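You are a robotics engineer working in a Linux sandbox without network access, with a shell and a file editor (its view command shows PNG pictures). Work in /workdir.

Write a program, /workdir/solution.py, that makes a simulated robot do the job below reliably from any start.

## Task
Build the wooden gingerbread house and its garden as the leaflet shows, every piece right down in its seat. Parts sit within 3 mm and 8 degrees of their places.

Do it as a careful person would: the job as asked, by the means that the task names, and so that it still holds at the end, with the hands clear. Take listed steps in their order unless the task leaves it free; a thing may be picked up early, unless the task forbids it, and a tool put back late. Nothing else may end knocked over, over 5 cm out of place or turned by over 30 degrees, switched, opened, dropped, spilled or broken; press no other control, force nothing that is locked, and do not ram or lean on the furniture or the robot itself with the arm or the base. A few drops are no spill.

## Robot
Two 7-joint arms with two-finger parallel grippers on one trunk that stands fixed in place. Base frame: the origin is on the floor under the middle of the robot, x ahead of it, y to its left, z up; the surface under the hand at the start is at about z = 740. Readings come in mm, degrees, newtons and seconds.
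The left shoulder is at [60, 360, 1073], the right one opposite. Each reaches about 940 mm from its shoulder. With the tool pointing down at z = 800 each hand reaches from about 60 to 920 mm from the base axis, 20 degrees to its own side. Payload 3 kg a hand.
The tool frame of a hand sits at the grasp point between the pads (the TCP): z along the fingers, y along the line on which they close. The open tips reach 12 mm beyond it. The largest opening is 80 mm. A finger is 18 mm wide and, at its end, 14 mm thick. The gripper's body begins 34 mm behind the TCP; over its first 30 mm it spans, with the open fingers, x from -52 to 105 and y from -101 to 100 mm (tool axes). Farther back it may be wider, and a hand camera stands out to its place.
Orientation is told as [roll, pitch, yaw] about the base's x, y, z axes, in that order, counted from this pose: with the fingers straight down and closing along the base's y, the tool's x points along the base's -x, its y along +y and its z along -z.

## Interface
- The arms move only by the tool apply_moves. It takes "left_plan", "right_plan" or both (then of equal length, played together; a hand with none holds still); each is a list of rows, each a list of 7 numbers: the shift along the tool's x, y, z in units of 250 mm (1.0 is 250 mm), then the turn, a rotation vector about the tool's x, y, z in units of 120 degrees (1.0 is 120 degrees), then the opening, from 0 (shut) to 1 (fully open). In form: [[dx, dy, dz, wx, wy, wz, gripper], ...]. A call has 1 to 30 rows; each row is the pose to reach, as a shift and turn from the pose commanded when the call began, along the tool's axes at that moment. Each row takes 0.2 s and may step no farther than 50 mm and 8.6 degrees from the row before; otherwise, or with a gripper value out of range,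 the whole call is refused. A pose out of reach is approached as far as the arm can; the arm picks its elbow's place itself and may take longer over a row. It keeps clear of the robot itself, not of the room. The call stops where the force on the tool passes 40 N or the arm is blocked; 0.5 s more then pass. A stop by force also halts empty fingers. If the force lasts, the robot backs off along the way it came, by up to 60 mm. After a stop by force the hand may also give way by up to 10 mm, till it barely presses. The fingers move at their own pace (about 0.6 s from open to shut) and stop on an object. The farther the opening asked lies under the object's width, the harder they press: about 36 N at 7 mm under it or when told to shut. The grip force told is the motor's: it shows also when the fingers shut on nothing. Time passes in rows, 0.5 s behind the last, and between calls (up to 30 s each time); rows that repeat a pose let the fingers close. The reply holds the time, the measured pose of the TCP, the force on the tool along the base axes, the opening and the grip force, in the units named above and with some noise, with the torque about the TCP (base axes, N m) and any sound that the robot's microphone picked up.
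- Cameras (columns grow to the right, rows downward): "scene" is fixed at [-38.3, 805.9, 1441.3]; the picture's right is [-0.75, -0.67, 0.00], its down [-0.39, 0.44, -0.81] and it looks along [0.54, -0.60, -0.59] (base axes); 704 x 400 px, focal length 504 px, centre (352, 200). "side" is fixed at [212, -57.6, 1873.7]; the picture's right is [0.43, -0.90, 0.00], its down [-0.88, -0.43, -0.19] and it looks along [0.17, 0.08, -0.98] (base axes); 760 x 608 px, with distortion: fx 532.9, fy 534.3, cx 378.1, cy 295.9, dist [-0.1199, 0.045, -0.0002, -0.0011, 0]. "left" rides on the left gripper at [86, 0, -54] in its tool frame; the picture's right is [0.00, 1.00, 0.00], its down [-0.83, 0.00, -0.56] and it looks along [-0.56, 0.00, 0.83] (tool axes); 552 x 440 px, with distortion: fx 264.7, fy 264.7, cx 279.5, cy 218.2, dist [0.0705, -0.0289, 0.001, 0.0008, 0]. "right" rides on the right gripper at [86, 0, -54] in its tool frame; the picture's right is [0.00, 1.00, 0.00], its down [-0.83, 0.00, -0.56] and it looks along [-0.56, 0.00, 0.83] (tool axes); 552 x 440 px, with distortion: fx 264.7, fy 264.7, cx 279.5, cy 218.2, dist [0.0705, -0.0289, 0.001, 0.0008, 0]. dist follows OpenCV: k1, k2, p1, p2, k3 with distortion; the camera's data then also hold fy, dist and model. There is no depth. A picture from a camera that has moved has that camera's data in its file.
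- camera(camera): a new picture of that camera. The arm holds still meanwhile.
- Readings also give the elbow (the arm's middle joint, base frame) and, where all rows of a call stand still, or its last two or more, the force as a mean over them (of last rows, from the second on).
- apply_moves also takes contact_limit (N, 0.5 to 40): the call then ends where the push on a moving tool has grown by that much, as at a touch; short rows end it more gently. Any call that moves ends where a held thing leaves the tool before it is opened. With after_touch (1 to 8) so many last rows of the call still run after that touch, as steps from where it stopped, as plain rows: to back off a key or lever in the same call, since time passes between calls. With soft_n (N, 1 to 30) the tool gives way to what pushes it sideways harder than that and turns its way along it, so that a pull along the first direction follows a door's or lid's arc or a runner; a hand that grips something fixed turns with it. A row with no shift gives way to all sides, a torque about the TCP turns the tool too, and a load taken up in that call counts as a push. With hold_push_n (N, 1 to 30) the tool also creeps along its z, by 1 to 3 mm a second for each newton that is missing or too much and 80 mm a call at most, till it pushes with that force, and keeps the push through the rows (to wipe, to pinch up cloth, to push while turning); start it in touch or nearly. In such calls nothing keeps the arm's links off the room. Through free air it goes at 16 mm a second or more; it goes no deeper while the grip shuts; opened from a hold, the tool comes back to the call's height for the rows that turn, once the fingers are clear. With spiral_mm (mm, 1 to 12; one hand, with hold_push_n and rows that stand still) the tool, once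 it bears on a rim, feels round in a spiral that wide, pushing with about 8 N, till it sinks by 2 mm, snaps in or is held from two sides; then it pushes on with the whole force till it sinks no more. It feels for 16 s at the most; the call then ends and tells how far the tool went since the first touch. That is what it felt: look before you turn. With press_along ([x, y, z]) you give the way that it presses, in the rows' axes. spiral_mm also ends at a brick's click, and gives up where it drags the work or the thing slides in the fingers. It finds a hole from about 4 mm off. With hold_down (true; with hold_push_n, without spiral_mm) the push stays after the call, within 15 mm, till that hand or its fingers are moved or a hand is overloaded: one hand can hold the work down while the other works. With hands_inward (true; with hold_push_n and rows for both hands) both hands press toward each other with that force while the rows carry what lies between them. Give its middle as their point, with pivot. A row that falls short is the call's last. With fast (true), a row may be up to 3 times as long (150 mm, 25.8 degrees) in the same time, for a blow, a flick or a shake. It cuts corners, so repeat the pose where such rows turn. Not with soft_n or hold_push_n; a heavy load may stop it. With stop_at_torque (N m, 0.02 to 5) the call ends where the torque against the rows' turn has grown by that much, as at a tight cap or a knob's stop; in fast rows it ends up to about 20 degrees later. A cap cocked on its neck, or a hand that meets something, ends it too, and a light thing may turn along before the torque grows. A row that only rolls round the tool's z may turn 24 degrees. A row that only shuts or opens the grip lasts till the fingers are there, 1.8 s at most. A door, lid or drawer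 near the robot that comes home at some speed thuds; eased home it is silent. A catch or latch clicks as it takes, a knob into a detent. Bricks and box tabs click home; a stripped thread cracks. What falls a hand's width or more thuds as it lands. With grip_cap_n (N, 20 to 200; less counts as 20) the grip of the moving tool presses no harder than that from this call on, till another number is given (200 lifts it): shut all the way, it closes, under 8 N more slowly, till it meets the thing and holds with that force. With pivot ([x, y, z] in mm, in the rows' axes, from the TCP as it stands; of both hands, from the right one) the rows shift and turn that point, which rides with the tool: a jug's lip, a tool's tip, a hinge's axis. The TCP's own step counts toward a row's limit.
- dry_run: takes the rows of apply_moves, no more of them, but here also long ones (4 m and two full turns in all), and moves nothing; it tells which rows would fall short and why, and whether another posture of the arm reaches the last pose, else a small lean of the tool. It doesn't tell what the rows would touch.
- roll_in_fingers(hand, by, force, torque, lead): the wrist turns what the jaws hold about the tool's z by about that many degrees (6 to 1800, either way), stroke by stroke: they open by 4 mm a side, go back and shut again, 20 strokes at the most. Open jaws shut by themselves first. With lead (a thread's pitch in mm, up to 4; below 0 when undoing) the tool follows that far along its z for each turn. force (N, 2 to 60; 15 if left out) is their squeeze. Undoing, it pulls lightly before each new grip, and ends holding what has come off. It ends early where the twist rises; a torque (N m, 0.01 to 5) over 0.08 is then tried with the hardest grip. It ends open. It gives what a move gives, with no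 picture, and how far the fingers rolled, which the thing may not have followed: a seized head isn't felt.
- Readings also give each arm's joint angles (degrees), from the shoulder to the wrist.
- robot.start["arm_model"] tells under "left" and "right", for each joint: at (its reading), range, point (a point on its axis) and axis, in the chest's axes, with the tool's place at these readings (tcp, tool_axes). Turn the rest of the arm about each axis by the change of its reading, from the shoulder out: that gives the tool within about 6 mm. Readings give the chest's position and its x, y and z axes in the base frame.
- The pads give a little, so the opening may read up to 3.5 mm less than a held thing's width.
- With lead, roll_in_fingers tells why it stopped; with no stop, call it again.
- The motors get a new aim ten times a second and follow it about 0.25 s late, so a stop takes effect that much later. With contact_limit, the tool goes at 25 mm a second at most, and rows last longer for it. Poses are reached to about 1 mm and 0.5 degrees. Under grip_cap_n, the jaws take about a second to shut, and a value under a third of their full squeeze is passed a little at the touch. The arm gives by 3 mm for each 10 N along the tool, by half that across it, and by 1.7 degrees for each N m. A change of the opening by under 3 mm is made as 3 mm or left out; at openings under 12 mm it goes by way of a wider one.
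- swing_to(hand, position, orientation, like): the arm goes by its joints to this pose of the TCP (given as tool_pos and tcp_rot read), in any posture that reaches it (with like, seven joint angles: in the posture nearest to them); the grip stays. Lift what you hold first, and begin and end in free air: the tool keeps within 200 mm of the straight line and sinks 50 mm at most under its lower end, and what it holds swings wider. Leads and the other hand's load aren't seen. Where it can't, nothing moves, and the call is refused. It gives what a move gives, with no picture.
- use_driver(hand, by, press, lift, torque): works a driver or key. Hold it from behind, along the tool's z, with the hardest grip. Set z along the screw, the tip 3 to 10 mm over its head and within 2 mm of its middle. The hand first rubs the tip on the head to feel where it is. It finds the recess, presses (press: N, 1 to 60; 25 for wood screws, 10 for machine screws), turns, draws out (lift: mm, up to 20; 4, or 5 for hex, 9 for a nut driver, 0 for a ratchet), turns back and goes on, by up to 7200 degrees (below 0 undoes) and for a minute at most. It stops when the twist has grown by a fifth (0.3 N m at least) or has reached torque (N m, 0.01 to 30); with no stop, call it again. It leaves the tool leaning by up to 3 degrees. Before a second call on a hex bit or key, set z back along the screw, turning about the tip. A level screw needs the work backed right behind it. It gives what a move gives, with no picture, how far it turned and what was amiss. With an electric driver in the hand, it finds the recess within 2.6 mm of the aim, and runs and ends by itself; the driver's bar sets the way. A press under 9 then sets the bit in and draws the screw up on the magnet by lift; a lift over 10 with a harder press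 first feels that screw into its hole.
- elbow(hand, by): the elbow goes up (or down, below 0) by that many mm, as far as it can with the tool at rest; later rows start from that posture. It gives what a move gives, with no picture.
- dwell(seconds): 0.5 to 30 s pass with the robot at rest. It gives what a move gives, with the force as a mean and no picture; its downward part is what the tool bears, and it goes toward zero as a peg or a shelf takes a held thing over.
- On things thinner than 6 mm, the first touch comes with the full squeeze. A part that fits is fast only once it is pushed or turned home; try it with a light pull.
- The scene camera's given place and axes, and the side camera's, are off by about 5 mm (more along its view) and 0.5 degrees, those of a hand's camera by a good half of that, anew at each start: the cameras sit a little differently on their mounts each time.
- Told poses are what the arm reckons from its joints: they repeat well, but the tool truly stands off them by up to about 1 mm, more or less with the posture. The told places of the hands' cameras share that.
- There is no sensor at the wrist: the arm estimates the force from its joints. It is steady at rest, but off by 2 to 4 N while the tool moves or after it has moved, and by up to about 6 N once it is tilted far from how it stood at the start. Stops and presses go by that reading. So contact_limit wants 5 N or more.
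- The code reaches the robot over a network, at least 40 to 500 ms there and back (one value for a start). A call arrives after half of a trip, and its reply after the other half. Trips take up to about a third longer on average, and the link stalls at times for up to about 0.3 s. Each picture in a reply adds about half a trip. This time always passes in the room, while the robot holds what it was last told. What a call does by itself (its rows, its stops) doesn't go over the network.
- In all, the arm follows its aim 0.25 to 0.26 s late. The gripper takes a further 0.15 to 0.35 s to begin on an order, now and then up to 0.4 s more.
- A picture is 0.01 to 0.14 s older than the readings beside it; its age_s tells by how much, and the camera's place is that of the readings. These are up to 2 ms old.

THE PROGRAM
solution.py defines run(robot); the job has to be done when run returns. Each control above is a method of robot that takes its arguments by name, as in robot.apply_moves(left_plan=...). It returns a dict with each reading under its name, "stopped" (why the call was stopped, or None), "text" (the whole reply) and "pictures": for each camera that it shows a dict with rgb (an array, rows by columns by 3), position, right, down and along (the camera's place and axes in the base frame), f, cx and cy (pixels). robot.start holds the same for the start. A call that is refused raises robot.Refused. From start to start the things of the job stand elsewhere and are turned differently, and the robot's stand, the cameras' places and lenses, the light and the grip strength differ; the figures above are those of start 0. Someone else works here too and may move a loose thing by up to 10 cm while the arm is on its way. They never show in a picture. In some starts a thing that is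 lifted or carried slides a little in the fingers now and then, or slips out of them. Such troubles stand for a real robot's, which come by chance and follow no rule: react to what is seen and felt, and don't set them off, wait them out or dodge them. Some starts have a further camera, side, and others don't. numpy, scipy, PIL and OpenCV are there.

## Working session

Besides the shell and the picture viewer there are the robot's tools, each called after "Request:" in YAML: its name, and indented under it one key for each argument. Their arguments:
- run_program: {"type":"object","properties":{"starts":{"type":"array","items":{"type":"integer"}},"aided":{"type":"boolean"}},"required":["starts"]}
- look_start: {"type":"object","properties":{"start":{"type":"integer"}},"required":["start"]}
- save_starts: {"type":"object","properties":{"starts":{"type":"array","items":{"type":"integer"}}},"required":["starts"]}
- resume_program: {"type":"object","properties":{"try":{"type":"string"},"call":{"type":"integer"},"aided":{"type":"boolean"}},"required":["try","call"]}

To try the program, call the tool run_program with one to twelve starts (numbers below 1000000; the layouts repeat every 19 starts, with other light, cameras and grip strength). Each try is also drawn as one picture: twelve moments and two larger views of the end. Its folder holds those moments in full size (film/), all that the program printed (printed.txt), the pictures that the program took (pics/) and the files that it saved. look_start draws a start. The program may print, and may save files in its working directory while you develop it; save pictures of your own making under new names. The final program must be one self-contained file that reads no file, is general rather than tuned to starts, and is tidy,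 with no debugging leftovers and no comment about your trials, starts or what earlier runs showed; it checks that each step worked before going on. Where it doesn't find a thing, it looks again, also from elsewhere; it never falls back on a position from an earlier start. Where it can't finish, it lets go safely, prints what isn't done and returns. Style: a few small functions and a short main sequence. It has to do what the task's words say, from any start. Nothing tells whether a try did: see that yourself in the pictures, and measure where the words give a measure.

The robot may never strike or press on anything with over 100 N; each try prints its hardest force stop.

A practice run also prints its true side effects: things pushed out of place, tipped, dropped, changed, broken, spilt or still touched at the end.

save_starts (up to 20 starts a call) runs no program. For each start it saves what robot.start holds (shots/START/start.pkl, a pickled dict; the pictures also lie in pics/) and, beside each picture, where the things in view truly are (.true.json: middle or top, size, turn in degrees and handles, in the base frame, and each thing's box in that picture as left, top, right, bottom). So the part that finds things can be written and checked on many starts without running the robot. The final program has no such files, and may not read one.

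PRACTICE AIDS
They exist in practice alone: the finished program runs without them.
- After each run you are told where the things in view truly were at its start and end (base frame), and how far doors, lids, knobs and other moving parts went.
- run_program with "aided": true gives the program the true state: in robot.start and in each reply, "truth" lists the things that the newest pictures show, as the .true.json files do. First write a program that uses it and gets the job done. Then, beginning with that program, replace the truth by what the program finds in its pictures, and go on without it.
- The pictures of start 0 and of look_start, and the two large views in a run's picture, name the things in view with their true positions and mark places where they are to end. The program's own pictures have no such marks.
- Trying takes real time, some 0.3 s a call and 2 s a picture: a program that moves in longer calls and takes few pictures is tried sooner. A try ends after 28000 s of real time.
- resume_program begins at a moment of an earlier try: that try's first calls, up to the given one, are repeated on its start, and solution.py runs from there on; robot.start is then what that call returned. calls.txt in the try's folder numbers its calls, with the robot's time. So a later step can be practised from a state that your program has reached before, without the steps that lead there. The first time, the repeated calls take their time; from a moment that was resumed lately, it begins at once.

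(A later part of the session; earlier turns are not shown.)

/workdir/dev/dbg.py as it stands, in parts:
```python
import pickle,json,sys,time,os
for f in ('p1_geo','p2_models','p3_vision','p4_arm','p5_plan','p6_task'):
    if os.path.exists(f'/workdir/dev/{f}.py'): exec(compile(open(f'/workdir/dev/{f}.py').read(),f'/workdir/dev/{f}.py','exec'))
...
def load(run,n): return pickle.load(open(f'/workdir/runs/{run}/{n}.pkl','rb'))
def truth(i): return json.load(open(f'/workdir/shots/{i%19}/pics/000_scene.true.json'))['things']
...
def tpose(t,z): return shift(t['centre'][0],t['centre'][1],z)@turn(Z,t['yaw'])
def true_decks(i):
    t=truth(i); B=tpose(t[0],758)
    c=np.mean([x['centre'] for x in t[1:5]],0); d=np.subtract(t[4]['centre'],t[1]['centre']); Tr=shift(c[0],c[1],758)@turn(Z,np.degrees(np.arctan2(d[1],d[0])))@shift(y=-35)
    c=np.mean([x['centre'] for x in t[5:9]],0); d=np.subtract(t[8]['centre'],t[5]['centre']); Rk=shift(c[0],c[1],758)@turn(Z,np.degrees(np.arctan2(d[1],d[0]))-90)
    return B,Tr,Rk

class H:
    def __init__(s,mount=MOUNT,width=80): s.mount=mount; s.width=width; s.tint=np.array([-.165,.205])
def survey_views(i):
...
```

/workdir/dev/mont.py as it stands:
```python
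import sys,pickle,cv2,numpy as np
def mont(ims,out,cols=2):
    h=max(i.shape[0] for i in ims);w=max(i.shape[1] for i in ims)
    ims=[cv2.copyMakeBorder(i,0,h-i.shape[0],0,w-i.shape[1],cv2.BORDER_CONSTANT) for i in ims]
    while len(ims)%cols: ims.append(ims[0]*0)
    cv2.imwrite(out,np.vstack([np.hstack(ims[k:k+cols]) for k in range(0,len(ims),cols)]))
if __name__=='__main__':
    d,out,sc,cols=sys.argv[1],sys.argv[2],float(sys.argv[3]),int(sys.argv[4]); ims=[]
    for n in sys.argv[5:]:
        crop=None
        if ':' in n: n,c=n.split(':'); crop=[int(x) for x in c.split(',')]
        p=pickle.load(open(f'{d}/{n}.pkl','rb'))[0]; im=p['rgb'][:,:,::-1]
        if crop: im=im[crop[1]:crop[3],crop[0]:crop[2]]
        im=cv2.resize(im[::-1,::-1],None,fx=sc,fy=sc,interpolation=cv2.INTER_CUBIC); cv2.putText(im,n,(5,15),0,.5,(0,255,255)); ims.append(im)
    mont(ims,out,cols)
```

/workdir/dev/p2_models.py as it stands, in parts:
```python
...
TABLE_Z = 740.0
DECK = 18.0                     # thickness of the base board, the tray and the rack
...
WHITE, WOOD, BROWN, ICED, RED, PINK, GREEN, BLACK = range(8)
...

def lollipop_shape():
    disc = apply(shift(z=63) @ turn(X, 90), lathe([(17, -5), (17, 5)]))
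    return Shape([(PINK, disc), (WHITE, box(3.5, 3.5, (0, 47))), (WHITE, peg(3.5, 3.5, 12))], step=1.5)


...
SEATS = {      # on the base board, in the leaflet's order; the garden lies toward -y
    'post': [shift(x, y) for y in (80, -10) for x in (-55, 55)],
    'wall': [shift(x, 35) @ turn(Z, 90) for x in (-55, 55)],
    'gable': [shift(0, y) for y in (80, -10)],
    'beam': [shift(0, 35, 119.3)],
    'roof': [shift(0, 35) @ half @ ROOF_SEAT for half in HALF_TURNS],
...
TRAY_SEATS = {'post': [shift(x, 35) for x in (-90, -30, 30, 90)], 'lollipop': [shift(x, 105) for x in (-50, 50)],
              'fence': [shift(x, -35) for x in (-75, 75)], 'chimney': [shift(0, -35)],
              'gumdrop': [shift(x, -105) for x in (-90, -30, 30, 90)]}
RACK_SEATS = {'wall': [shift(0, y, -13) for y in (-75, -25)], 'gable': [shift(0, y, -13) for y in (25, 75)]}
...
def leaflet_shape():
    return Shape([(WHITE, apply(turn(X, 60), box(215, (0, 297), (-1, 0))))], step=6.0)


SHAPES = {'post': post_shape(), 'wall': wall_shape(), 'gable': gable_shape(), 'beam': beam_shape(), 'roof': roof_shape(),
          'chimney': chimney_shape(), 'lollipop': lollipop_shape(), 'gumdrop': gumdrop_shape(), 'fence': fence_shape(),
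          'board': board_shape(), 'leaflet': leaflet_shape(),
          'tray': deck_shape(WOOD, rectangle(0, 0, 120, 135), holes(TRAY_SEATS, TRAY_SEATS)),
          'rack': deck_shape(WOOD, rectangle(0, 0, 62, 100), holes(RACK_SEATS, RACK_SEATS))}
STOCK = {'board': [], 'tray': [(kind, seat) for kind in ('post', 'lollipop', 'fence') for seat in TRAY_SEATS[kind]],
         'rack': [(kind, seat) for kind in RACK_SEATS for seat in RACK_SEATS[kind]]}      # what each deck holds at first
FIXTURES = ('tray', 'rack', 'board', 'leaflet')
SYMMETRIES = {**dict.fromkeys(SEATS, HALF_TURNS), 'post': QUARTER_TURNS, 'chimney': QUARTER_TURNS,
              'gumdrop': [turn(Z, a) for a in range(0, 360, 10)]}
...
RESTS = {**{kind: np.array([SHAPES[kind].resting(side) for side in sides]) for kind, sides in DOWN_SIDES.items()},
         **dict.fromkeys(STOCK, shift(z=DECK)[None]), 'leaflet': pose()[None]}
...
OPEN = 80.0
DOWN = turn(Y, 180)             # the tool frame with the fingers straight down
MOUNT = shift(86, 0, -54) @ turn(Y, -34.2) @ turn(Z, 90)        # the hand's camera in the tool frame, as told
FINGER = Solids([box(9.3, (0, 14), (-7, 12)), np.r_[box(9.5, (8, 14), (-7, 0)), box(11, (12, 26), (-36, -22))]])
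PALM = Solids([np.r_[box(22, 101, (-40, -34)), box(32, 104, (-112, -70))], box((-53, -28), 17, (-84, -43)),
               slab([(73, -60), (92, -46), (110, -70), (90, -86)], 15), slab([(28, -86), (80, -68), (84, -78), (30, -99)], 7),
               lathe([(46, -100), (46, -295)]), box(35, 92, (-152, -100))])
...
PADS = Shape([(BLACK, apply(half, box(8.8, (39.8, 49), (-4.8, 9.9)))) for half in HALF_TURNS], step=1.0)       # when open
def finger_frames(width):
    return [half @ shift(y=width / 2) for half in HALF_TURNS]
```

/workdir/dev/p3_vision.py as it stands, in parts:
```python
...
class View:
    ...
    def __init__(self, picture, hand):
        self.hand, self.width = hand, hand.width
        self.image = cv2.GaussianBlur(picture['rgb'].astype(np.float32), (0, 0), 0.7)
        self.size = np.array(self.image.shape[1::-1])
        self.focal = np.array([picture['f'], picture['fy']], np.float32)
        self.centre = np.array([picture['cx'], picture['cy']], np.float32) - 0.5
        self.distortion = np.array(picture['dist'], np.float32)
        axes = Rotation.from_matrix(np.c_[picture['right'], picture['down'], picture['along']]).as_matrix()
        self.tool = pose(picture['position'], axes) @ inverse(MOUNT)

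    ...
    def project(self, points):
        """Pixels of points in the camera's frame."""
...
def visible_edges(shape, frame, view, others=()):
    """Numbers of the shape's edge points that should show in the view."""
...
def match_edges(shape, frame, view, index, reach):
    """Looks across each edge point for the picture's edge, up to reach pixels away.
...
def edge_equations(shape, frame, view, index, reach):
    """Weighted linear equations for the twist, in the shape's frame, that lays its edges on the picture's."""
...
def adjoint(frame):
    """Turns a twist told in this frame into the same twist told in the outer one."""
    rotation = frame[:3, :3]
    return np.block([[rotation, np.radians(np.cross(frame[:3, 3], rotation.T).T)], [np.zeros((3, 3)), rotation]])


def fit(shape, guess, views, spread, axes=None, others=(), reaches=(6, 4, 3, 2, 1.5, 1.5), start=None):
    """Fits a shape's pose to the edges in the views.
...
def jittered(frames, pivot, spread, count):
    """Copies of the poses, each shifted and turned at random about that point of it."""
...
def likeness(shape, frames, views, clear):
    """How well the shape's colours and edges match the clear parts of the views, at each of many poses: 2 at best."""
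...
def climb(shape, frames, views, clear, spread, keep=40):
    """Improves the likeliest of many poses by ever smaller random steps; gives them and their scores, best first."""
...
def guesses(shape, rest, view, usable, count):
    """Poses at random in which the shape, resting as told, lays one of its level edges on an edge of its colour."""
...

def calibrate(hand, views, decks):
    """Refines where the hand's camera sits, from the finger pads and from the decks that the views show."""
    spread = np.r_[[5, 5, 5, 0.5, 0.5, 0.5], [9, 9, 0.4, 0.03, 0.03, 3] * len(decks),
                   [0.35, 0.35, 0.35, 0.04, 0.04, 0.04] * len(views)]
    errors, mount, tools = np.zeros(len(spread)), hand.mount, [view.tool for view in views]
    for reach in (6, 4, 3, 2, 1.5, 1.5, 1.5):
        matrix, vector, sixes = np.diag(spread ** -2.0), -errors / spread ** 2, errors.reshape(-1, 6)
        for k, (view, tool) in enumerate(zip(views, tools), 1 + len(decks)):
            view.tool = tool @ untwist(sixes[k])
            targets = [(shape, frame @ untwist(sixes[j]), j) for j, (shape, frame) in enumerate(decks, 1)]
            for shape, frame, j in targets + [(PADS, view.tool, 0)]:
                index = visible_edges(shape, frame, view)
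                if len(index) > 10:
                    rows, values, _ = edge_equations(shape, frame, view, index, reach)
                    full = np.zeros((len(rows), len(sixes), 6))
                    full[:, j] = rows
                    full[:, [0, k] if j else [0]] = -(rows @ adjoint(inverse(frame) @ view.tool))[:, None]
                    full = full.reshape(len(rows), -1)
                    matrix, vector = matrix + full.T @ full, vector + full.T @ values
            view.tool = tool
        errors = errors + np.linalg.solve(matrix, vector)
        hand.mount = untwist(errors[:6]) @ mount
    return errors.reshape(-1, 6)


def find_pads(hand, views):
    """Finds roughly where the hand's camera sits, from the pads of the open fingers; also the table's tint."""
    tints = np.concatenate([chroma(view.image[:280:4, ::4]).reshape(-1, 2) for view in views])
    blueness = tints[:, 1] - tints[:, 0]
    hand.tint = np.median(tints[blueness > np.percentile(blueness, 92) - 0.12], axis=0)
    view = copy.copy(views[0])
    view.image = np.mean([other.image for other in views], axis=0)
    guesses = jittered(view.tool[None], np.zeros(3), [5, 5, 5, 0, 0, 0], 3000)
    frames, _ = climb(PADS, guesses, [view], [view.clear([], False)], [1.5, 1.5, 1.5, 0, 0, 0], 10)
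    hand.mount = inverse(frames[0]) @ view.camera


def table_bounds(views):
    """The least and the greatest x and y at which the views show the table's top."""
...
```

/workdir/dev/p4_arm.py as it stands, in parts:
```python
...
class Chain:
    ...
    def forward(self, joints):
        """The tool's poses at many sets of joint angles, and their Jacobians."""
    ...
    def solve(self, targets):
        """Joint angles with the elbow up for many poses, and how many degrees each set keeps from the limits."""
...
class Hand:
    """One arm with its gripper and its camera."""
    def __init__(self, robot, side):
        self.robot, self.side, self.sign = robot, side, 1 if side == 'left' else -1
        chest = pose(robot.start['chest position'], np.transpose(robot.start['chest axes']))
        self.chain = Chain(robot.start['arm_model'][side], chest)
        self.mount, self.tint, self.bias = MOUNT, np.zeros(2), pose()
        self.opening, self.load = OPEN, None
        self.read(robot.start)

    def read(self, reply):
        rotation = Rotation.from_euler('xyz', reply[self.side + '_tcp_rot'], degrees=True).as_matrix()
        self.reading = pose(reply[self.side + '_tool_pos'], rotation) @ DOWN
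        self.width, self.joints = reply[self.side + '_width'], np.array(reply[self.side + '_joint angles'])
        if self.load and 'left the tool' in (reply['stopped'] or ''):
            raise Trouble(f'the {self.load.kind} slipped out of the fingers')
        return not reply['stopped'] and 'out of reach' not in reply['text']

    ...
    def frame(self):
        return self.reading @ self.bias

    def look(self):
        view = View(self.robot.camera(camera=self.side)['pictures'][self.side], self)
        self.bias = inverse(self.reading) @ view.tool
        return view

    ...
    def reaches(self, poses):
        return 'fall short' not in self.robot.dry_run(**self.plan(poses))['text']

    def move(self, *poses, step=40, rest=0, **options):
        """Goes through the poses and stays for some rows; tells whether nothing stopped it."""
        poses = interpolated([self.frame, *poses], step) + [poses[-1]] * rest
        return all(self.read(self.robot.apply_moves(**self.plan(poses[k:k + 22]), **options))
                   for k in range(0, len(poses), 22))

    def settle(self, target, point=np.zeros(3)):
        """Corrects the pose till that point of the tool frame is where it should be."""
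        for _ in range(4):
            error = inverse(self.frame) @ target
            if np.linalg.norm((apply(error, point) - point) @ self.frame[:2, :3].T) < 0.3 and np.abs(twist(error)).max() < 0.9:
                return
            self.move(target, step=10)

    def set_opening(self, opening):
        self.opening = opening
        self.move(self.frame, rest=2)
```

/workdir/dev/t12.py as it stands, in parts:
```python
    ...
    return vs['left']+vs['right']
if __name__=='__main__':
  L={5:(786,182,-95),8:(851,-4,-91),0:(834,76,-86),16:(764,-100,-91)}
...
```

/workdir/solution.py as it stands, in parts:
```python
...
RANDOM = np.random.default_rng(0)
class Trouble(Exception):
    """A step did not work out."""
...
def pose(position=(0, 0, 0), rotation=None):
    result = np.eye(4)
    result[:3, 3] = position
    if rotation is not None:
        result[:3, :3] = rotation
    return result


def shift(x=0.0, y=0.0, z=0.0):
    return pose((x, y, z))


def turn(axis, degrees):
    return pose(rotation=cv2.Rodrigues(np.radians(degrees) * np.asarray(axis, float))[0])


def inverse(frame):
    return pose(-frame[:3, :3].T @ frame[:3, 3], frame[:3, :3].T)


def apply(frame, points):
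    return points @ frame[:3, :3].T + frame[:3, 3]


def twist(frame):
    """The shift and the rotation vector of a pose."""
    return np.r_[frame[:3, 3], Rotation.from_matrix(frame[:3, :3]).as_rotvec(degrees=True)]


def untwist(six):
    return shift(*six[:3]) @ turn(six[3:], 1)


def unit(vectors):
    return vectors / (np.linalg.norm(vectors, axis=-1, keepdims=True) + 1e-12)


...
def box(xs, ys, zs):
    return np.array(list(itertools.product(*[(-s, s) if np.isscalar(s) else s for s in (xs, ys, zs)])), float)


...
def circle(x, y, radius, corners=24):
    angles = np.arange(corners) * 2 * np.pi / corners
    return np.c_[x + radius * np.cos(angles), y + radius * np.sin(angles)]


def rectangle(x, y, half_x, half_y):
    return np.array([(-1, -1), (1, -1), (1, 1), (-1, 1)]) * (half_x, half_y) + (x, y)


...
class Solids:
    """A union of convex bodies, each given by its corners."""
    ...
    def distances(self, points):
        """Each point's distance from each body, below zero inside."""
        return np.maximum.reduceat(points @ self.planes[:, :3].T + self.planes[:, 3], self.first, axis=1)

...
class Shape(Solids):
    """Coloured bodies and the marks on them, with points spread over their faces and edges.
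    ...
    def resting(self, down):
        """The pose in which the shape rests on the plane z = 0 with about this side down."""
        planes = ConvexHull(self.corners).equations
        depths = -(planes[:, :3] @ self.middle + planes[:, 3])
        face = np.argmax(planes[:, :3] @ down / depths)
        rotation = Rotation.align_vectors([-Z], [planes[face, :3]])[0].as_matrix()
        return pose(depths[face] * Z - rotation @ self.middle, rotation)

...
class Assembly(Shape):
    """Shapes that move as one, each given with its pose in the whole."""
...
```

```bash
cd /workdir/dev; python - <<'E'
s=open('p2_models.py').read()
s=s.replace("""    return Shape([(WHITE, apply(turn(X, 60), box(215, (0, 297), (-1, 0))))], step=6.0)""",
"""    return Shape([(WHITE, apply(turn(X, 60), box(210, (0, 297), (-1, 0)))), (WHITE, box(210, (4, 190), (0, 2)))], step=6.0)""")
s=s.replace("rectangle(0, 0, 62, 100)","rectangle(0, 0, 62.5, 100)")
open('p2_models.py','w').write(s)
s=open('p3_vision.py').read()
a=s.index("def calibrate"); b=s.index("def find_pads")
s=s[:a]+'''def calibrate(hand, views, shape, guess):
    """Refines where the hand's camera sits, from the pads and from a deck seen from many sides; gives the deck's pose."""
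    spread = np.r_[[5, 5, 5, 0.5, 0.5, 0.5], [9, 9, 1, 0.03, 0.03, 3], [0.3, 0.3, 0.3, 0.03, 0.03, 0.03] * len(views)]
    errors, mount = np.zeros(len(spread)), hand.mount
    for reach in (8, 6, 4, 3, 2, 1.5, 1.5, 1.5):
        matrix, vector, sixes = np.diag(spread ** -2.0), -errors / spread ** 2, errors.reshape(-1, 6)
        for k, view in enumerate(map(copy.copy, views), 2):
            view.tool = view.tool @ untwist(sixes[k])
            for target, frame in ((shape, guess @ untwist(sixes[1])), (PADS, view.tool)):
                index = visible_edges(target, frame, view)
                if len(index) > 10:
                    rows, values, _ = edge_equations(target, frame, view, index, reach)
                    full = np.zeros((len(rows), len(sixes), 6))
                    full[:, 0] = -rows @ adjoint(inverse(frame) @ view.tool)
                    if target is shape:
                        full[:, 1], full[:, k] = rows, full[:, 0]
                    full, weight = full.reshape(len(rows), -1), 1 if target is shape else 2 / len(views)
                    matrix, vector = matrix + weight * full.T @ full, vector + weight * full.T @ values
        errors = errors + np.linalg.solve(matrix, vector)
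        hand.mount = untwist(errors[:6]) @ mount
    return guess @ untwist(errors[6:12])


'''+s[b:]
s=s.replace("self.tool = pose(picture['position'], axes) @ inverse(MOUNT)","self.tool = hand.offset @ pose(picture['position'], axes) @ inverse(MOUNT)")
open('p3_vision.py','w').write(s)
s=open('p4_arm.py').read()
s=s.replace("self.mount, self.tint, self.bias = MOUNT, np.zeros(2), pose()","self.mount, self.tint, self.offset, self.bias = MOUNT, np.zeros(2), pose(), pose()")
s=s.replace("return self.reading @ self.bias","return self.offset @ self.reading @ self.bias")
s=s.replace("self.bias = inverse(self.reading) @ view.tool","self.bias = inverse(self.offset @ self.reading) @ view.tool")
s=s.replace("""        self.opening = opening
        self.move(self.frame, rest=2)
""","""        self.opening = opening
        self.move(self.frame, rest=1)

    def slide(self, vector, step, limit):
        \"\"\"Shifts the hand, till the force on it grows by the limit; tells whether it went all the way.\"\"\"
        return self.move(shift(*vector) @ self.frame, step=step, contact_limit=limit)
""")
open('p4_arm.py','w').write(s)
s=open('dbg.py').read()
s=s.replace("s.tint=np.array([-.165,.205])","s.tint=np.array([-.165,.205]); s.offset=pose()")
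s=s.replace("for f in ('p1_geo'","def note(*a,**k): pass\nfor f in ('p1_geo'")
open('dbg.py','w').write(s)
E
cat > p5_plan.py <<'E'
# ---------------------------------------------------------------- things, grips and free ways

class Thing:
    """A deck, a part or a place for a part, with its pose relative to whatever carries it."""

    def __init__(self, kind, local, carrier=None, depth=0.0):
        self.kind, self.shape, self.local, self.carrier = kind, SHAPES[kind], local, carrier
        self.depth = depth          # of a place: how far a part sinks into it
        self.place = None           # of a part: the place that it is in

    @property
    def frame(self):
        return self.carrier.frame @ self.local if self.carrier else self.local

    @property
    def middle(self):
        return apply(self.frame, self.shape.middle)

    def put(self, frame, carrier):
        self.carrier, self.local = carrier, inverse(carrier.frame) @ frame if carrier else frame

    @property
    def way_out(self):
        """The direction in which a part leaves this place, or the place that it is in."""
        return (self.place or self).frame[:3, 2] if (self.place or self).depth else Z


def nearest_twin(kind, frame, reference):
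    """Of the poses in which a part looks the same, the one that is turned least from the reference."""
    return max((frame @ twin for twin in SYMMETRIES[kind]), key=lambda twin: np.trace(twin[:3, :3].T @ reference[:3, :3]))


Grip = collections.namedtuple('Grip', 'frame width cost')       # the tool's pose in the part's frame
Way = collections.namedtuple('Way', 'cost twin')                # the twin turns the part's frame for a grip
Leg = collections.namedtuple('Leg', 'cost hand grip pick_twin place place_twin')
SPARE = 12.0                    # by which the fingers open wider than a part


def grips(width, z, yaw=0, x=0, tilts=range(-50, 51, 10), floor=-99, aside=0, cost=0.0):
    """Grips at one point of a part, leaning about the line on which the fingers close.

    The tips stay above the floor; aside moves the point toward the hand, for a part that lies.
    """
    result = []
    for tilt in tilts:
        tips = 12 * np.cos(np.radians(tilt)) + 9.3 * abs(np.sin(np.radians(tilt)))
        point = shift(x + aside * np.sign(tilt), 0, max(z, floor + 1.5 + tips))
        result.append(Grip(turn(Z, yaw) @ point @ turn(Y, tilt) @ DOWN, width, cost + (x / 20) ** 2 + (aside > 0)))
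    return result


STEEP = [sign * tilt for sign in (-1, 1) for tilt in (30, 35, 40, 45, 50, 55, 60, 90)]
GRIPS = {
    'post': grips(20, 59) + grips(20, 55, tilts=STEEP, aside=6.5),
    'wall': sum((grips(6, 77, x=x, tilts=range(-40, 41, 10)) for x in (-24, -12, 0, 12, 24)), []),
    'gable': sum((grips(6, 108 - abs(x) / 6, x=x, tilts=range(-40, 41, 10)) for x in (-24, 0, 24)), []),
    'beam': sum((grips(14, 13, 90, x, range(-40, 41, 10)) for x in (-20, 0, 20)), []),
    'roof': sum((grips(18, 0, yaw, tilts=(-30, -15, 0, 15, 30), floor=6, cost=yaw % 90 / 200) for yaw in range(0, 180, 30)), []),
    'chimney': grips(24, 30) + grips(24, 34, tilts=STEEP, aside=5),
    'lollipop': grips(10, 67) + grips(34, 70, 90, tilts=STEEP, aside=11.5),
    'gumdrop': grips(18, 0, tilts=range(-55, 56, 5), floor=0) + grips(18, 13, tilts=STEEP, aside=7.5),
    'fence': grips(56, 18, 90) + grips(6, 22, cost=0.5) + grips(56, 22, 90, tilts=STEEP, aside=13.5)}


@functools.cache
def fingers(opening):
    return Solids([apply(frame, hull.points) for frame in finger_frames(opening) for hull in FINGER.hulls])


class Room:
    """What a hand has to keep clear of."""

    def __init__(self, things):
        self.cloud = np.concatenate([np.zeros((1, 3))] + [apply(t.frame, t.shape.cloud) for t in things]).T.astype(np.float32)
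        self.flats = [(t.shape, inverse(t.frame)) for t in things if t.kind in FIXTURES]

    def clearance(self, solids, frame, enough=16):
        corners = apply(frame, solids.corners)
        low, high = corners.min(0) - enough, corners.max(0) + enough
        near = self.cloud[:, ((self.cloud > low[:, None]) & (self.cloud < high[:, None])).all(0)].T
        near = apply(inverse(frame), near)
        near = near[((near > solids.corners.min(0) - enough) & (near < solids.corners.max(0) + enough)).all(1)]
        return min(corners[:, 2].min() - TABLE_Z, solids.distances(near).min(initial=enough),
                   *[shape.distances(apply(to_shape, corners)).min() for shape, to_shape in self.flats])

    def crowding(self, tool, width, way_out):
        """The cost of coming to this pose and leaving it with open fingers; infinite where the hand would touch."""
        palm, tips = 12, 4
        for height in (0, 10, 25, 45, 70, 100):
            frame = shift(*height * way_out) @ tool
            palm = min(palm, self.clearance(PALM, frame, palm))
            tips = min(tips, self.clearance(fingers(width + SPARE), frame, tips))
            if palm < 2.5 or tips < 0.7:
                return np.inf
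        return ((12 - palm) / 4) ** 2 + ((4 - tips) / 2) ** 2


def ways_to_hold(hands, place, things):
    """For each hand and grip that can hold a part at this place, the best way to do so."""
    room, twins, result = Room([*things, place]), SYMMETRIES[place.kind], {}
    cases = [(number, twin, place.frame @ twin @ grip.frame) for number, grip in enumerate(GRIPS[place.kind]) for twin in twins]
    cases = [case for case in cases if case[2][2, 2] < -0.46 and abs(case[2][2, 1]) < 0.6]
    if not cases:
        return result
    tools = np.array([tool for _, _, tool in cases])
    leans = np.degrees(np.arccos(np.minimum(-tools[:, 2, 2], 1)))
    crowding = functools.cache(lambda k: room.crowding(tools[k], GRIPS[place.kind][cases[k][0]].width, place.way_out))
    for hand in hands:
        margins = np.minimum(*[hand.chain.solve(shift(*height * place.way_out) @ tools)[1] for height in (0, 80)])
        costs = (leans / 30) ** 2 + (np.maximum(20 - margins, 0) / 9) ** 2
        for k in sorted(np.flatnonzero(margins > 2), key=costs.item):
            number, twin, _ = cases[k]
            best = result.get((hand, number), Way(np.inf, None))
            if costs[k] < best.cost and costs[k] + crowding(k) < best.cost:
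                result[hand, number] = Way(costs[k] + crowding(k), twin)
    return result


def legs_between(kind, here, place, there, onward):
    """The legs that one hand can do with one grip, with the cost of going on from the place added."""
    return [Leg(way.cost + there[hand, number].cost + GRIPS[kind][number].cost + onward,
                hand, GRIPS[kind][number], way.twin, place, there[hand, number].twin)
            for (hand, number), way in here.items() if (hand, number) in there]


def sweep(hand, joints, end, count):
    """Poses from these joint angles to the end, along which every joint turns the direct way."""
    poses = hand.chain.forward(np.linspace(joints, hand.chain.solve(end[None])[0][0], count))[0]
    poses[-1] = end
    return poses


def route(hand, room, end):
    """Poses that lead the hand up, across at the lowest clear height, and down to the end."""
    six = twist(inverse(hand.frame) @ end)
    across = sweep(hand, hand.joints, end, int(max(np.linalg.norm(six[:3]) / 33, np.linalg.norm(six[3:]) / 6.5)) + 2)
    across[0] = hand.frame
    heights = np.linspace(hand.frame[2, 3], end[2, 3], len(across))
    movers = [(PALM, pose()), (fingers(round(max(hand.width, hand.opening))), pose())]
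    movers += [(hand.load.shape, hand.load.local)] if hand.load else []
    for floor in np.arange(heights.min(), 1160, 12):
        across[:, 2, 3] = np.maximum(heights, floor)
        if all(room.clearance(solids, frame @ local) >= 15 for frame in across for solids, local in movers):
            break
    return [*across, end]


def viewpoint(point, distance, yaw, pitch):
    """The tool's pose at which its camera looks at the point."""
    tool = turn(Z, yaw) @ turn(Y, pitch) @ DOWN
    return shift(*(point - apply(tool @ MOUNT, distance * Z))) @ tool


E
cat > p6_task.py <<'E'
# ---------------------------------------------------------------- keeping track of the table

SURVEY = [(510, 60, 0, 22), (660, 130, -20, 25), (630, 420, 0, 30), (430, 280, 0, 30), (500, 520, 0, 22)]   # x, y, yaw, pitch
AROUND = [(300, -80, 30), (260, -130, 25), (280, -40, 5), (280, 60, 30), (250, 30, 40), (250, 0, 10)]   # distance, yaw, pitch
DEPTHS = {'post': 12, 'wall': 70, 'gable': 70, 'beam': 8, 'roof': 9.5, 'chimney': 11, 'lollipop': 12, 'gumdrop': 12, 'fence': 12}
LEVEL = [3, 3, 0.6, 0.1, 0.1, 3]        # how far a thing that stands on the table may be off
SEATED = [0.6, 0.6, 0.6, 0.7, 0.7, 2]   # the same for a part in its place


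class Site:
    """The two hands and all that is known to be on the table."""

    def __init__(self, robot):
        self.hands = [Hand(robot, side) for side in ('left', 'right')]
        self.things, self.decks, self.bounds = [], {}, None
        self.seats, self.stores = [], []        # the places on the board, and those on the tray and the rack

    def around(self, *without):
        """The things, less these and what they carry."""
        return [t for t in self.things if t not in without and t.carrier not in without]

    def solids(self, *without):
        return [(t.shape, t.frame) for t in self.around(*without)]

    def part_in(self, place):
        return next((t for t in self.things if t.place is place), None)

    def travel(self, hand, end):
        """Brings the hand to a pose, with the other one out of the way."""
        for other in self.hands:
            if other is not hand:
                self.park(other)
        self.go(hand, end)

    def go(self, hand, end):
        if not hand.move(*route(hand, Room(self.around(hand.load or hand)), end)):
            raise Trouble(f'the {hand.side} hand was stopped on its way')

    def park(self, hand):
        end = shift(400, 540 * hand.sign, 1080) @ DOWN
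        if np.linalg.norm(hand.frame[:3, 3] - end[:3, 3]) > 20:
            self.go(hand, end)

    def look_from(self, hand, tools):
        """Takes a picture from each of these poses that the hand can take up freely."""
        room, views = Room(self.things), []
        for tool, margin in zip(tools, hand.chain.solve(np.array(tools))[1]):
            if margin > 5 and min(room.clearance(solids, tool, 40) for solids in (PALM, fingers(OPEN))) >= 30:
                hand.opening = OPEN
                self.travel(hand, tool)
                views.append(hand.look())
        return views

    def overview(self, hand, offset=(0, 0)):
        return self.look_from(hand, [viewpoint((x + offset[0], y * hand.sign + offset[1], TABLE_Z), 400, yaw * hand.sign, pitch)
                                     for x, y, yaw, pitch in SURVEY])

    def circle_views(self, hand, point, count=len(AROUND)):
        return self.look_from(hand, [viewpoint(point, distance, yaw * hand.sign, pitch) for distance, yaw, pitch in AROUND[:count]])

    def level_at(self, points):
        """The height of the table or the deck under each point."""
        levels = np.full(len(points), TABLE_Z)
        for deck in self.decks.values():
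            local = apply(inverse(deck.frame), points) * (1, 1, 0) - 0.5 * Z
            levels[deck.shape.distances(local)[:, 0] < 0] = TABLE_Z + DECK
        return levels

    def search(self, kind, shape, views, without=(), near=None, reach=140):
        """The likeliest pose in which the views show such a thing, or None."""
        others = self.around(*without)
        clear = [view.clear([(t.shape, t.frame) for t in others if kind in FIXTURES or t.kind not in STOCK]) for view in views]
        frames = []
        for level in (TABLE_Z, TABLE_Z + DECK)[:1 if kind in FIXTURES else 2]:
            tried = np.concatenate([guesses(shape, shift(z=level) @ rest, view, usable, 4000 // len(views) ** 0.5)
                                    for view, usable in zip(views, clear) for rest in RESTS[kind]])
            middles = tried[:, :3, :3] @ shape.middle + tried[:, :3, 3]
            keep = ((middles[:, :2] > self.bounds[0] - 30) & (middles[:, :2] < self.bounds[1] + 30)).all(1)
            keep &= kind in FIXTURES or self.level_at(middles) == level
            keep &= near is None or np.linalg.norm(middles - near, axis=1) < reach
            frames += list(tried[keep & (kind != 'leaflet' or tried[:, 0, 1] > 0.8)])
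        if not frames:
            return None
        frames, _ = climb(shape, np.array(frames), views, clear, [2 + shape.radius / 12] * 2 + [0, 0, 0, 5])
        frames = [*frames[:6], *([frames[0] @ turn(Z, 180)] if kind in STOCK else [])]
        fits = [fit(shape, frame, views, LEVEL, others=self.solids(*without)) for frame in frames]
        scores = likeness(shape, np.array([frame for frame, _ in fits]), views, clear) * [share for _, share in fits]
        note('search', kind, [(apply(f, shape.middle).round(), round(f[2, 2], 1), round(s, 2), round(c, 2)) for (f, s), c in zip(fits, scores)][:4], views=views, show=[(shape, fits[scores.argmax()][0])])  #D
        return fits[scores.argmax()][0] if scores.max() > 0.3 else None

    def survey(self):
        """Finds the decks and the leaflet, gauges both cameras on the board, and finds the loose parts."""
        views = {hand: self.overview(hand) for hand in self.hands}
        for hand in self.hands:
            find_pads(hand, views[hand])
        self.bounds = table_bounds(sum(views.values(), []))
        for kind in FIXTURES:
            self.add_fixture(kind, sum(views.values(), []))
        self.gauge_cameras(views)
        seen = sum(views.values(), [])
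        for deck in self.decks.values():
            self.follow(deck, seen)
        for kind in ('roof', 'beam', 'chimney', 'gumdrop'):
            for _ in SEATS[kind]:
                self.discover(kind, seen)

    def add_fixture(self, kind, views):
        shape = Assembly([(SHAPES[name], seat) for name, seat in [(kind, pose()), *STOCK.get(kind, [])]])
        frame = self.search(kind, shape, views)
        if frame is None:
            frame = self.search(kind, shape, sum((self.overview(hand, (-60, 0)) for hand in self.hands), []))
        if frame is None:
            raise Trouble(f'the {kind} is not to be found')
        thing = Thing(kind, frame)
        self.things.append(thing)
        if kind not in STOCK:
            return
        self.decks[kind] = thing
        for name, seats in {'board': SEATS, 'tray': TRAY_SEATS, 'rack': RACK_SEATS}[kind].items():
            for seat in seats:
                place = Thing(name, seat, thing, 13 if kind == 'rack' else DEPTHS[name])
                (self.seats if kind == 'board' else self.stores).append(place)
                if any(seat is stocked for _, stocked in STOCK[kind]):
                    self.things.append(Thing(name, seat, thing))
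                    self.things[-1].place = place

    def gauge_cameras(self, views):
        """Finds where each camera sits on its hand, and shifts each arm's frame so that both agree on the board."""
        board, found = self.decks['board'], {}
        for hand in self.hands[::-1]:
            views[hand] += self.circle_views(hand, board.middle)
            found[hand] = calibrate(hand, views[hand], board.shape, levelled(board.frame))
            board.local = levelled(found[hand])
        for hand in self.hands:
            hand.offset = shift(*(board.frame - found[hand])[:3, 3])
            for view in views[hand]:
                view.tool = hand.offset @ view.tool
            note('mount', hand.side, twist(hand.mount @ inverse(MOUNT)), hand.offset[:3, 3], hand.tint)  #D

    def discover(self, kind, views, near=None, reach=140):
        """Adds a loose part that the views show and that is not known yet."""
        frame = self.search(kind, SHAPES[kind], views, near=near, reach=reach)
        if frame is not None:
            self.things.append(Thing(kind, frame))
            return self.things[-1]

    def find(self, kind, near):
        """Looks for a part around the point where it was last seen, and then all over the table."""
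        for hand in sorted(self.hands, key=lambda hand: -hand.sign * near[1]) if near is not None else []:
            views = self.circle_views(hand, near * (1, 1, 0) + TABLE_Z * Z)
            if views and self.discover(kind, views, near, 350):
                return self.things[-1]
        for offset in ((0, 0), (90, 60), (-70, -60)):
            if self.discover(kind, sum((self.overview(hand, offset) for hand in self.hands), [])):
                return self.things[-1]
        raise Trouble(f'a {kind} is not to be found')

    def follow(self, deck, views, *without):
        """Measures a deck anew, together with the parts in it."""
        whole = Assembly([(deck.shape, pose())] + [(t.shape, t.local) for t in self.around(*without) if t.carrier is deck])
        others = self.solids(deck)
        frame, share = fit(whole, levelled(deck.frame), views, LEVEL, others=others)
        note('follow', deck.kind, twist(inverse(deck.frame) @ frame), share, views=views, show=[(whole, frame)], others=others)  #D
        if share < 0.4:
            found = self.search(deck.kind, whole, views, [deck], deck.middle)
            frame, share = max([(frame, share)] + ([] if found is None else [fit(whole, found, views, LEVEL, others=others)]),
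                               key=lambda result: result[1])
        if share < 0.3:
            raise Trouble(f'the {deck.kind} is not where it was')
        deck.local = frame

    def refit(self, part, views, spread):
        """Measures a part anew; gives the share of its edges that were found."""
        frame, share = fit(part.shape, part.frame, views, spread, others=self.solids(part))
        note('refit', part.kind, twist(inverse(part.frame) @ frame), share, views=views, show=[(part.shape, frame)], others=self.solids(part))  #D
        if share > 0.3:
            part.put(frame, part.carrier)
        return share

    def locate(self, part, views):
        """Measures a part before it is gripped; forgets it if it is gone."""
        if part.place and part.carrier:
            self.follow(part.carrier, views)
            share = self.refit(part, views, SEATED)
        else:
            frame = self.search(part.kind, part.shape, views, [part], part.middle) if len(views) == 1 else part.frame
            if frame is not None:
                part.local = nearest_twin(part.kind, frame, part.frame)
            share = self.refit(part, views, LEVEL)
        if share < 0.35:
            self.things.remove(part)
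            raise Trouble(f'the {part.kind} is not where it was')


def levelled(frame):
    return shift(*frame[:2, 3], TABLE_Z + DECK) @ turn(Z, np.degrees(np.arctan2(frame[1, 0], frame[0, 0])))


# ---------------------------------------------------------------- moving one part

def spare_holes(site, part, goal):
    """Empty holes in which the part can stand on its way, held a little above their bottom."""
    kinds = ('chimney', 'lollipop') if part.kind in ('chimney', 'lollipop') else (part.kind,)
    holes = [place for place in site.stores + site.seats
             if place.kind in kinds and place.local[2, 3] <= 0 and place is not goal and not site.part_in(place)]
    return [place if place.kind == part.kind else Thing(part.kind, place.local, place.carrier, DEPTHS[part.kind]) for place in holes]


def spare_spots(site, part):
    """Free spots of the table on which a loose part can rest as it does now."""
    if part.place and part.place.depth or part.shape.resting(-Z)[2, 3] > 8 and part.frame[2, 2] > 0.9:
        return []
    room, spots = Room(site.around(part)), []
    lowest = apply(part.frame, part.shape.corners)[:, 2].min()
    for x, y in RANDOM.uniform(site.bounds[0] + (50, 0), site.bounds[1], (400, 2)):
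        frame = shift(x, y, TABLE_Z - lowest) @ turn(Z, RANDOM.uniform(0, 360)) @ shift(*-part.middle[:2]) @ part.frame
        corners = apply(frame, part.shape.corners)[:, :2]
        if len(spots) < 14 and x < 640 and abs(y) < 450 and corners[:, 0].min() > site.bounds[0, 0] + 25:
            if room.clearance(part.shape, shift(z=15) @ frame, 15) >= 14:
                spots.append(Thing(part.kind, frame))
    return spots


def plan(site, part, goal):
    """The first leg of the easiest way to the goal, by way of a spare hole or spot where that is needed."""
    others = site.around(part)
    start, reached, legs = ways_to_hold(site.hands, part, others), [], []
    for number, places in enumerate(([goal], spare_holes(site, part, goal), spare_spots(site, part))):
        for place in places:
            ways = ways_to_hold(site.hands, place, others)
            onward = min([leg.cost + 6 for step in reached for leg in legs_between(part.kind, ways, *step)], default=np.inf)
            reached.append((place, ways, 0 if place is goal else onward))
            legs += [leg for leg in legs_between(part.kind, start, *reached[-1]) if leg.cost < np.inf]
        legs.sort(key=lambda leg: leg.cost)
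        while legs and legs[0].cost < (11, 22, np.inf)[number]:
            leg = legs.pop(0)
            if in_reach(part, leg):
                return leg
    raise Trouble(f'no grip brings the {part.kind} to its place')


def in_reach(part, leg):
    hand, poses, joints = leg.hand, [], leg.hand.joints
    for place, twin in ((part, leg.pick_twin), (leg.place, leg.place_twin)):
        tool = place.frame @ twin @ leg.grip.frame
        above = shift(*80 * place.way_out) @ tool
        poses += [*sweep(hand, joints, above, 6)[1:], tool, above]
        joints = hand.chain.solve(above[None])[0][0]
    return hand.reaches(poses)


def pick(site, part, leg):
    """Grips the part and lifts it clear; tells False if it had moved, so that the plan no longer fits."""
    hand, grip, views = leg.hand, leg.grip, []
    part.put(part.frame @ leg.pick_twin, part.carrier)
    planned, hand.opening = part.frame, grip.width + SPARE
    for height in (80, 36):
        tool = shift(*height * part.way_out) @ part.frame @ grip.frame
        site.travel(hand, tool) if height == 80 else hand.move(tool, step=20)
        views.append(hand.look())
        site.locate(part, views)
        if np.abs(twist(inverse(planned) @ part.frame)).max() > 6:
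            return False
    tool, way_out, depth = part.frame @ grip.frame, part.way_out, part.place.depth if part.place else 0
    if not hand.move(shift(*4 * way_out) @ tool, step=6, contact_limit=12) or not hand.move(tool, step=2, contact_limit=12):
        raise Trouble(f'the fingers met something at the {part.kind}')
    hand.settle(tool)
    hand.set_opening(0)
    note('gripped', part.kind, hand.width, twist(inverse(tool) @ hand.frame))  #D
    if abs(hand.width + 1 - grip.width) > 3:
        hand.set_opening(grip.width + SPARE)
        raise Trouble(f'the fingers missed the {part.kind}')
    error = twist(inverse(hand.frame) @ part.frame @ grip.frame) * (1, 0, 1, *((0, 1, 0) if part.kind != 'roof' else (1, 1, 1)))
    part.put(hand.frame @ untwist(error) @ inverse(grip.frame), hand)
    part.place, hand.load = None, part
    if not hand.slide((depth + 6) * way_out, 4, 20):
        raise Trouble(f'the {part.kind} does not come loose')
    hand.move(shift(*20 * way_out) @ hand.frame, step=10)
    return True


def check_load(site, hand, view):
    """Measures how the part lies in the fingers, where it may have slid."""
    part, others = hand.load, site.solids(hand.load)
    play = 2.0 if part.kind == 'roof' else 0.25
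    frame, share = fit(part.shape, part.frame, [view], [0.4, 0.15, 0.4, play, max(play, 0.4), play], view.tool, others, (2, 2, 1.5, 1.5))
    loose = [5, 0.15, 5, play, 7, play]
    starts = view.tool @ jittered((inverse(view.tool) @ part.frame)[None], apply(inverse(part.local), np.zeros(3)), loose, 1500)
    starts, _ = climb(part.shape, starts, [view], [view.clear([])], [0.5] * 6, 6)
    slid, slid_share = max((fit(part.shape, part.frame, [view], loose, view.tool, others, (3, 2, 2, 1.5, 1.5), start)
                            for start in [frame, *starts[:3]]), key=lambda result: result[1])
    note('load', part.kind, twist(inverse(view.tool) @ frame @ inverse(part.local)), share, twist(inverse(view.tool) @ slid @ inverse(part.local)), slid_share, views=[view], show=[(part.shape, slid if slid_share > share + 0.12 else frame)], others=others)  #D
    part.put(slid if slid_share > share + 0.12 else frame, hand)


def seat_pose(site, place):
    """Where a part has to go: the beam, the roof and the chimney follow the parts that bear them."""
    bearers = bearers_of(site, place)
    if not bearers:
        return place.frame
    offsets = [apply(part.frame, np.array([0, 0, 120.0 * (part.kind == 'gable')]))
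               - apply(part.place.frame, np.array([0, 0, 120.0 * (part.kind == 'gable')])) for part in bearers]
    middle = shift(*np.mean(offsets, axis=0)[:2])
    if len(bearers) == 1:
        return middle @ place.frame
    line = bearers[0].place.middle - bearers[1].place.middle
    yaw = np.degrees(np.cross(line, offsets[0] - offsets[1])[2] / (line @ line))
    centre = (bearers[0].place.middle + bearers[1].place.middle) / 2
    return middle @ shift(*centre) @ turn(Z, yaw) @ shift(*-centre) @ place.frame


def bearers_of(site, place):
    kind = {'beam': 'gable', 'roof': 'gable', 'chimney': 'beam'}.get(place.kind) if place in site.seats else None
    return [site.part_in(seat) for seat in site.seats if seat.kind == kind]


def sight(site, hand, place):
    """Measures the held part and the place that it goes to, in one picture."""
    view = hand.look()
    check_load(site, hand, view)
    if place.carrier:
        site.follow(place.carrier, [view])
    for bearer in bearers_of(site, place):
        site.refit(bearer, [view], SEATED)


def insert(site, hand, place, twin):
    """Lowers the held part into the place; tells whether it went right down."""
    part, axis = hand.load, place.way_out

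    def aim(height, aside=(0, 0, 0)):
        return shift(*(height * axis + aside)) @ seat_pose(site, place) @ twin @ inverse(part.local)

    def height():
        return (part.frame - seat_pose(site, place))[:3, 3] @ axis

    site.travel(hand, aim(place.depth + 55))
    sight(site, hand, place)
    for along, across in ((0, 0), (0, 0), (1, 0), (-1, 0), (0, 1), (0, -1), (2.2, 0), (-2.2, 0)):
        hand.move(aim(place.depth + 12), step=15)
        sight(site, hand, place)
        sideways = unit(np.cross(hand.frame[:3, 1], axis))
        aside = along * sideways + across * np.cross(axis, sideways)
        hand.move(aim(place.depth + 3, aside), step=5)
        hand.settle(aim(place.depth + 3, aside), part.local[:3, 3])
        note('poised', part.kind, twist(inverse(seat_pose(site, place) @ twin) @ part.frame))  #D
        free = hand.slide(-9 * axis, 1.5, 9) and height() < place.depth - 4.5
        if free and height() > 8:
            free = hand.slide((4 - height()) * axis, 5, 14)
        if free:
            hand.slide((-4 - height()) * axis, 1.5, 8)
        note('pushed', part.kind, free, twist(inverse(seat_pose(site, place) @ twin) @ part.frame))  #D
        if height() < 1.8:
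            return True
        hand.slide((place.depth + 4 - height()) * axis, 5, 25)
    return False


def let_go(site, hand, place, twin, grip):
    """Opens the fingers, backs off and checks that the part has stayed in the place."""
    part, hand.load = hand.load, None
    part.put(seat_pose(site, place) @ twin, place.carrier)
    part.place = place
    hand.set_opening(grip.width + SPARE)
    hand.slide(15 * place.way_out, 5, 15)
    hand.move(shift(*45 * place.way_out) @ hand.frame, step=20)
    view = hand.look()
    if place.carrier:
        site.follow(place.carrier, [view], part)
    share = site.refit(part, [view], [0.5, 0.5, 2.5, 1, 1, 2] if place.depth else LEVEL)
    error = twist(inverse(seat_pose(site, place) @ twin) @ part.frame)
    note('left', part.kind, share, error)  #D
    if share < 0.3:
        site.things.remove(part)
        raise Trouble(f'the {part.kind} did not stay in its place')
    return np.linalg.norm(error[:3]) < 2.5


def recover(site):
    """After trouble, puts down what a hand still holds or notes it as lost, and lifts the hands."""
    for hand in site.hands:
        part, hand.load = hand.load, None
        if part:
            site.things.remove(part)
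            if hand.width > 3:
                hand.slide((0, 0, -250), 8, 8)
            hand.set_opening(min(OPEN, hand.width + SPARE + 4))
        if hand.frame[2, 3] < 1000:
            hand.slide((0, 0, 60), 10, 20)


def fill(site, seat):
    """Brings a part into this seat, trying again after trouble."""
    part, last_seen = None, None
    for _ in range(12):
        try:
            if part not in site.things:
                free = [t for t in site.things if t.kind == seat.kind and t.place not in site.seats]
                part = site.find(seat.kind, last_seen) if last_seen is not None or not free else free[0]
            leg = plan(site, part, seat)
            note('LEG', part.kind, leg.hand.side, round(leg.cost, 1), twist(leg.grip.frame @ DOWN), leg.place is seat)  #D
            if pick(site, part, leg):
                if not insert(site, leg.hand, leg.place, leg.place_twin):
                    raise Trouble(f'the {seat.kind} does not go in')
                if let_go(site, leg.hand, leg.place, leg.place_twin, leg.grip) and leg.place is seat:
                    return
        except Trouble as trouble:
            print(f'Trying again: {trouble}.')
            note('TROUBLE', trouble)  #D
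            last_seen = part.middle if part else last_seen
            recover(site)
    raise Trouble(f'a {seat.kind} could not be seated')


def run(robot):
    site = Site(robot)
    try:
        site.survey()
        for seat in site.seats:
            fill(site, seat)
        print('The house and its garden are built.')
    except (Trouble, robot.Refused) as trouble:
        missing = [seat.kind for seat in site.seats if not site.part_in(seat)]
        print(f'Not done: {trouble}. Still to be seated: {", ".join(missing) or "everything"}.')
    for hand in site.hands:
        site.park(hand)
E
cat > d_debug.py <<'E'


# ---- debugging harness
import pickle, time, traceback, os
np.set_printoptions(precision=2, suppress=True, linewidth=200, legacy='1.25')
_LOG = []; _STATE = {'n': 0, 't': 0, 'pic': 0}
def note(*a, views=None, show=None, others=()):
    tag = ''
    if views is not None:
        _STATE['n'] += 1; tag = f" #{_STATE['n']}"
        try:
            v = max(views, key=lambda v: len(visible_edges(*show[0], v, others))) if len(views) > 2 else views[-1]
            im = cv2.resize(v.image[:, :, ::-1].astype(np.uint8), None, fx=2, fy=2, interpolation=cv2.INTER_CUBIC)
            for shape, T in show:
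                idx = visible_edges(shape, T, v, others)
                if len(idx):
                    px = v.project(apply(inverse(v.camera) @ T, shape.edges[idx])); _, _, _, off, st = match_edges(shape, T, v, idx, 1.5)
                    for p, o, s in zip(px, off, st):
                        cv2.circle(im, (int((p[0] + .5) * 16 - 4), int((p[1] + .5) * 16 - 4)), 7, (0, 255, 0) if abs(o) < 1 and s > .4 else (255, 0, 255), -1, cv2.LINE_AA, 3)
            cv2.imwrite(f"ov{_STATE['n']:04d}.jpg", im[::-1, ::-1], [1, 88])
        except Exception as e: tag += f' ({e})'
    with open('log.txt', 'a') as f: print(f"{_STATE['t']:.0f}s c{len(_LOG)} p{_STATE['pic']}", *[round(float(x), 2) if isinstance(x, (float, np.floating)) else x for x in a], tag, file=f)
class _Spy:
    def __init__(s, robot): s.r = robot; s.start = robot.start; s.Refused = robot.Refused
    def __getattr__(s, name):
        def call(**k):
            r = getattr(s.r, name)(**k); _STATE['t'] = r.get('t', _STATE['t'])
            q = dict(r)
            if name == 'camera':
                _STATE['pic'] += 1
                q['pictures'] = {c: {**p, 'rgb': cv2.imencode('.png', p['rgb'])[1]} for c, p in r['pictures'].items()}
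            _LOG.append((name, k, q))
            with open('replies.pkl', 'ab') as f: pickle.dump(_LOG[-1], f)
            _LOG[-1] = None
            if r.get('stopped') or 'out of reach' in r['text'] or 'fall short' in r['text']:
                note('  stop', name, (r.get('stopped') or [l for l in r['text'].split('\n') if 'reach' in l or 'short' in l][0])[:130], *[r.get(x[:-5] + '_ft_force') for x in k if x.endswith('_plan')])
            snd = [l for l in r['text'].split('\n') if 'sound' in l.lower() or 'heard' in l.lower()]
            if snd: note('  sound', snd)
            return r
        return call
_run = run
def run(robot):
    t = time.time(); pickle.dump(robot.start, open('start.pkl', 'wb'))
    try: _run(_Spy(robot))
    except Exception: note(traceback.format_exc()); print(traceback.format_exc()[-600:])
    note('END cpu', time.process_time(), 'wall', time.time() - t)
E
cat > build.sh <<'E'
#!/bin/bash
# ./build.sh -> debug build; ./build.sh final -> tidy build
cd /workdir/dev
if [ "$1" = final ]; then cat p[1-9]_*.py | grep -v '#D$' > ../solution.py; else cat p[1-9]_*.py d_debug.py > ../solution.py; fi
python -c "import ast;ast.parse(open('../solution.py').read())"; wc -l ../solution.py
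E
chmod +x build.sh; sed -i 's/4000 \/\/ len(views) \*\* 0.5/int(2500 \/ len(views) ** 0.5)/' p6_task.py; ./build.sh
cat > t13.py <<'E'
from dbg import *
class R:
    def dry_run(s,**k): return {'text':''}
def truth_site(i):
    r=R(); r.start=pickle.load(open(f'../shots/{i}/start.pkl','rb')); site=Site(r); B,Tr,Rk=true_decks(i); t=truth(i)
    site.bounds=np.array([[t[9]['centre'][0]-60,-600],[1000,600]])
    L=shift(B[0,3]+220,B[1,3],740)@turn(Z,-90)
    for k,f in(('tray',Tr),('rack',Rk),('board',B),('leaflet',L)):
        site.search=lambda *a,**kw:f; site.add_fixture(k,[])
    for k,j,z in(('beam',9,746),('roof',10,746),('roof',11,746),('chimney',12,751),('gumdrop',15,752)):
        f=tpose(t[j],z)
        if t[j]['tilt']>45: f=tpose(t[j],740)@RESTS[k][1]
        site.things.append(Thing(k,f))
    return site
if __name__=='__main__':
  for i in map(int,sys.argv[1:]):
    site=truth_site(i); g=site.things[-1].local; out=[]; t=time.time()
    for seat in site.seats:
        free=[t for t in site.things if t.kind==seat.kind and t.place not in site.seats]
        if not free: site.things.append(Thing('gumdrop',g)); free=site.things[-1:]
        part=free[0]; s=''
        for _ in range(3):
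            try: leg=plan(site,part,seat)
            except Trouble: s+='FAIL'; leg=None
            pl=leg.place if leg else seat
            part.put(pl.frame,pl.carrier); part.place=pl
            if leg: s+=f"{leg.hand.side[0]}{leg.cost:.0f}/{np.degrees(np.arcsin(-(turn(Z,0)@leg.grip.frame)[2,0])):.0f}"+('' if pl is seat else '>')
            if pl is seat: break
        out.append(seat.kind[:2]+':'+s)
    print(i,' '.join(out),round(time.time()-t))
E
export OMP_NUM_THREADS=1 OPENBLAS_NUM_THREADS=1; (python t13.py 0 1 2 3 4 5 6 7 8 9 > /tmp/o1 2>&1 & python t13.py 10 11 12 13 14 15 16 17 18 > /tmp/o2 2>&1; wait); cat /tmp/o1 /tmp/o2
```

```text
1357 ../solution.py
Still running in the background as job /tmp/bash_jobs.1000/76f862f958a4 (pid 2261).
```

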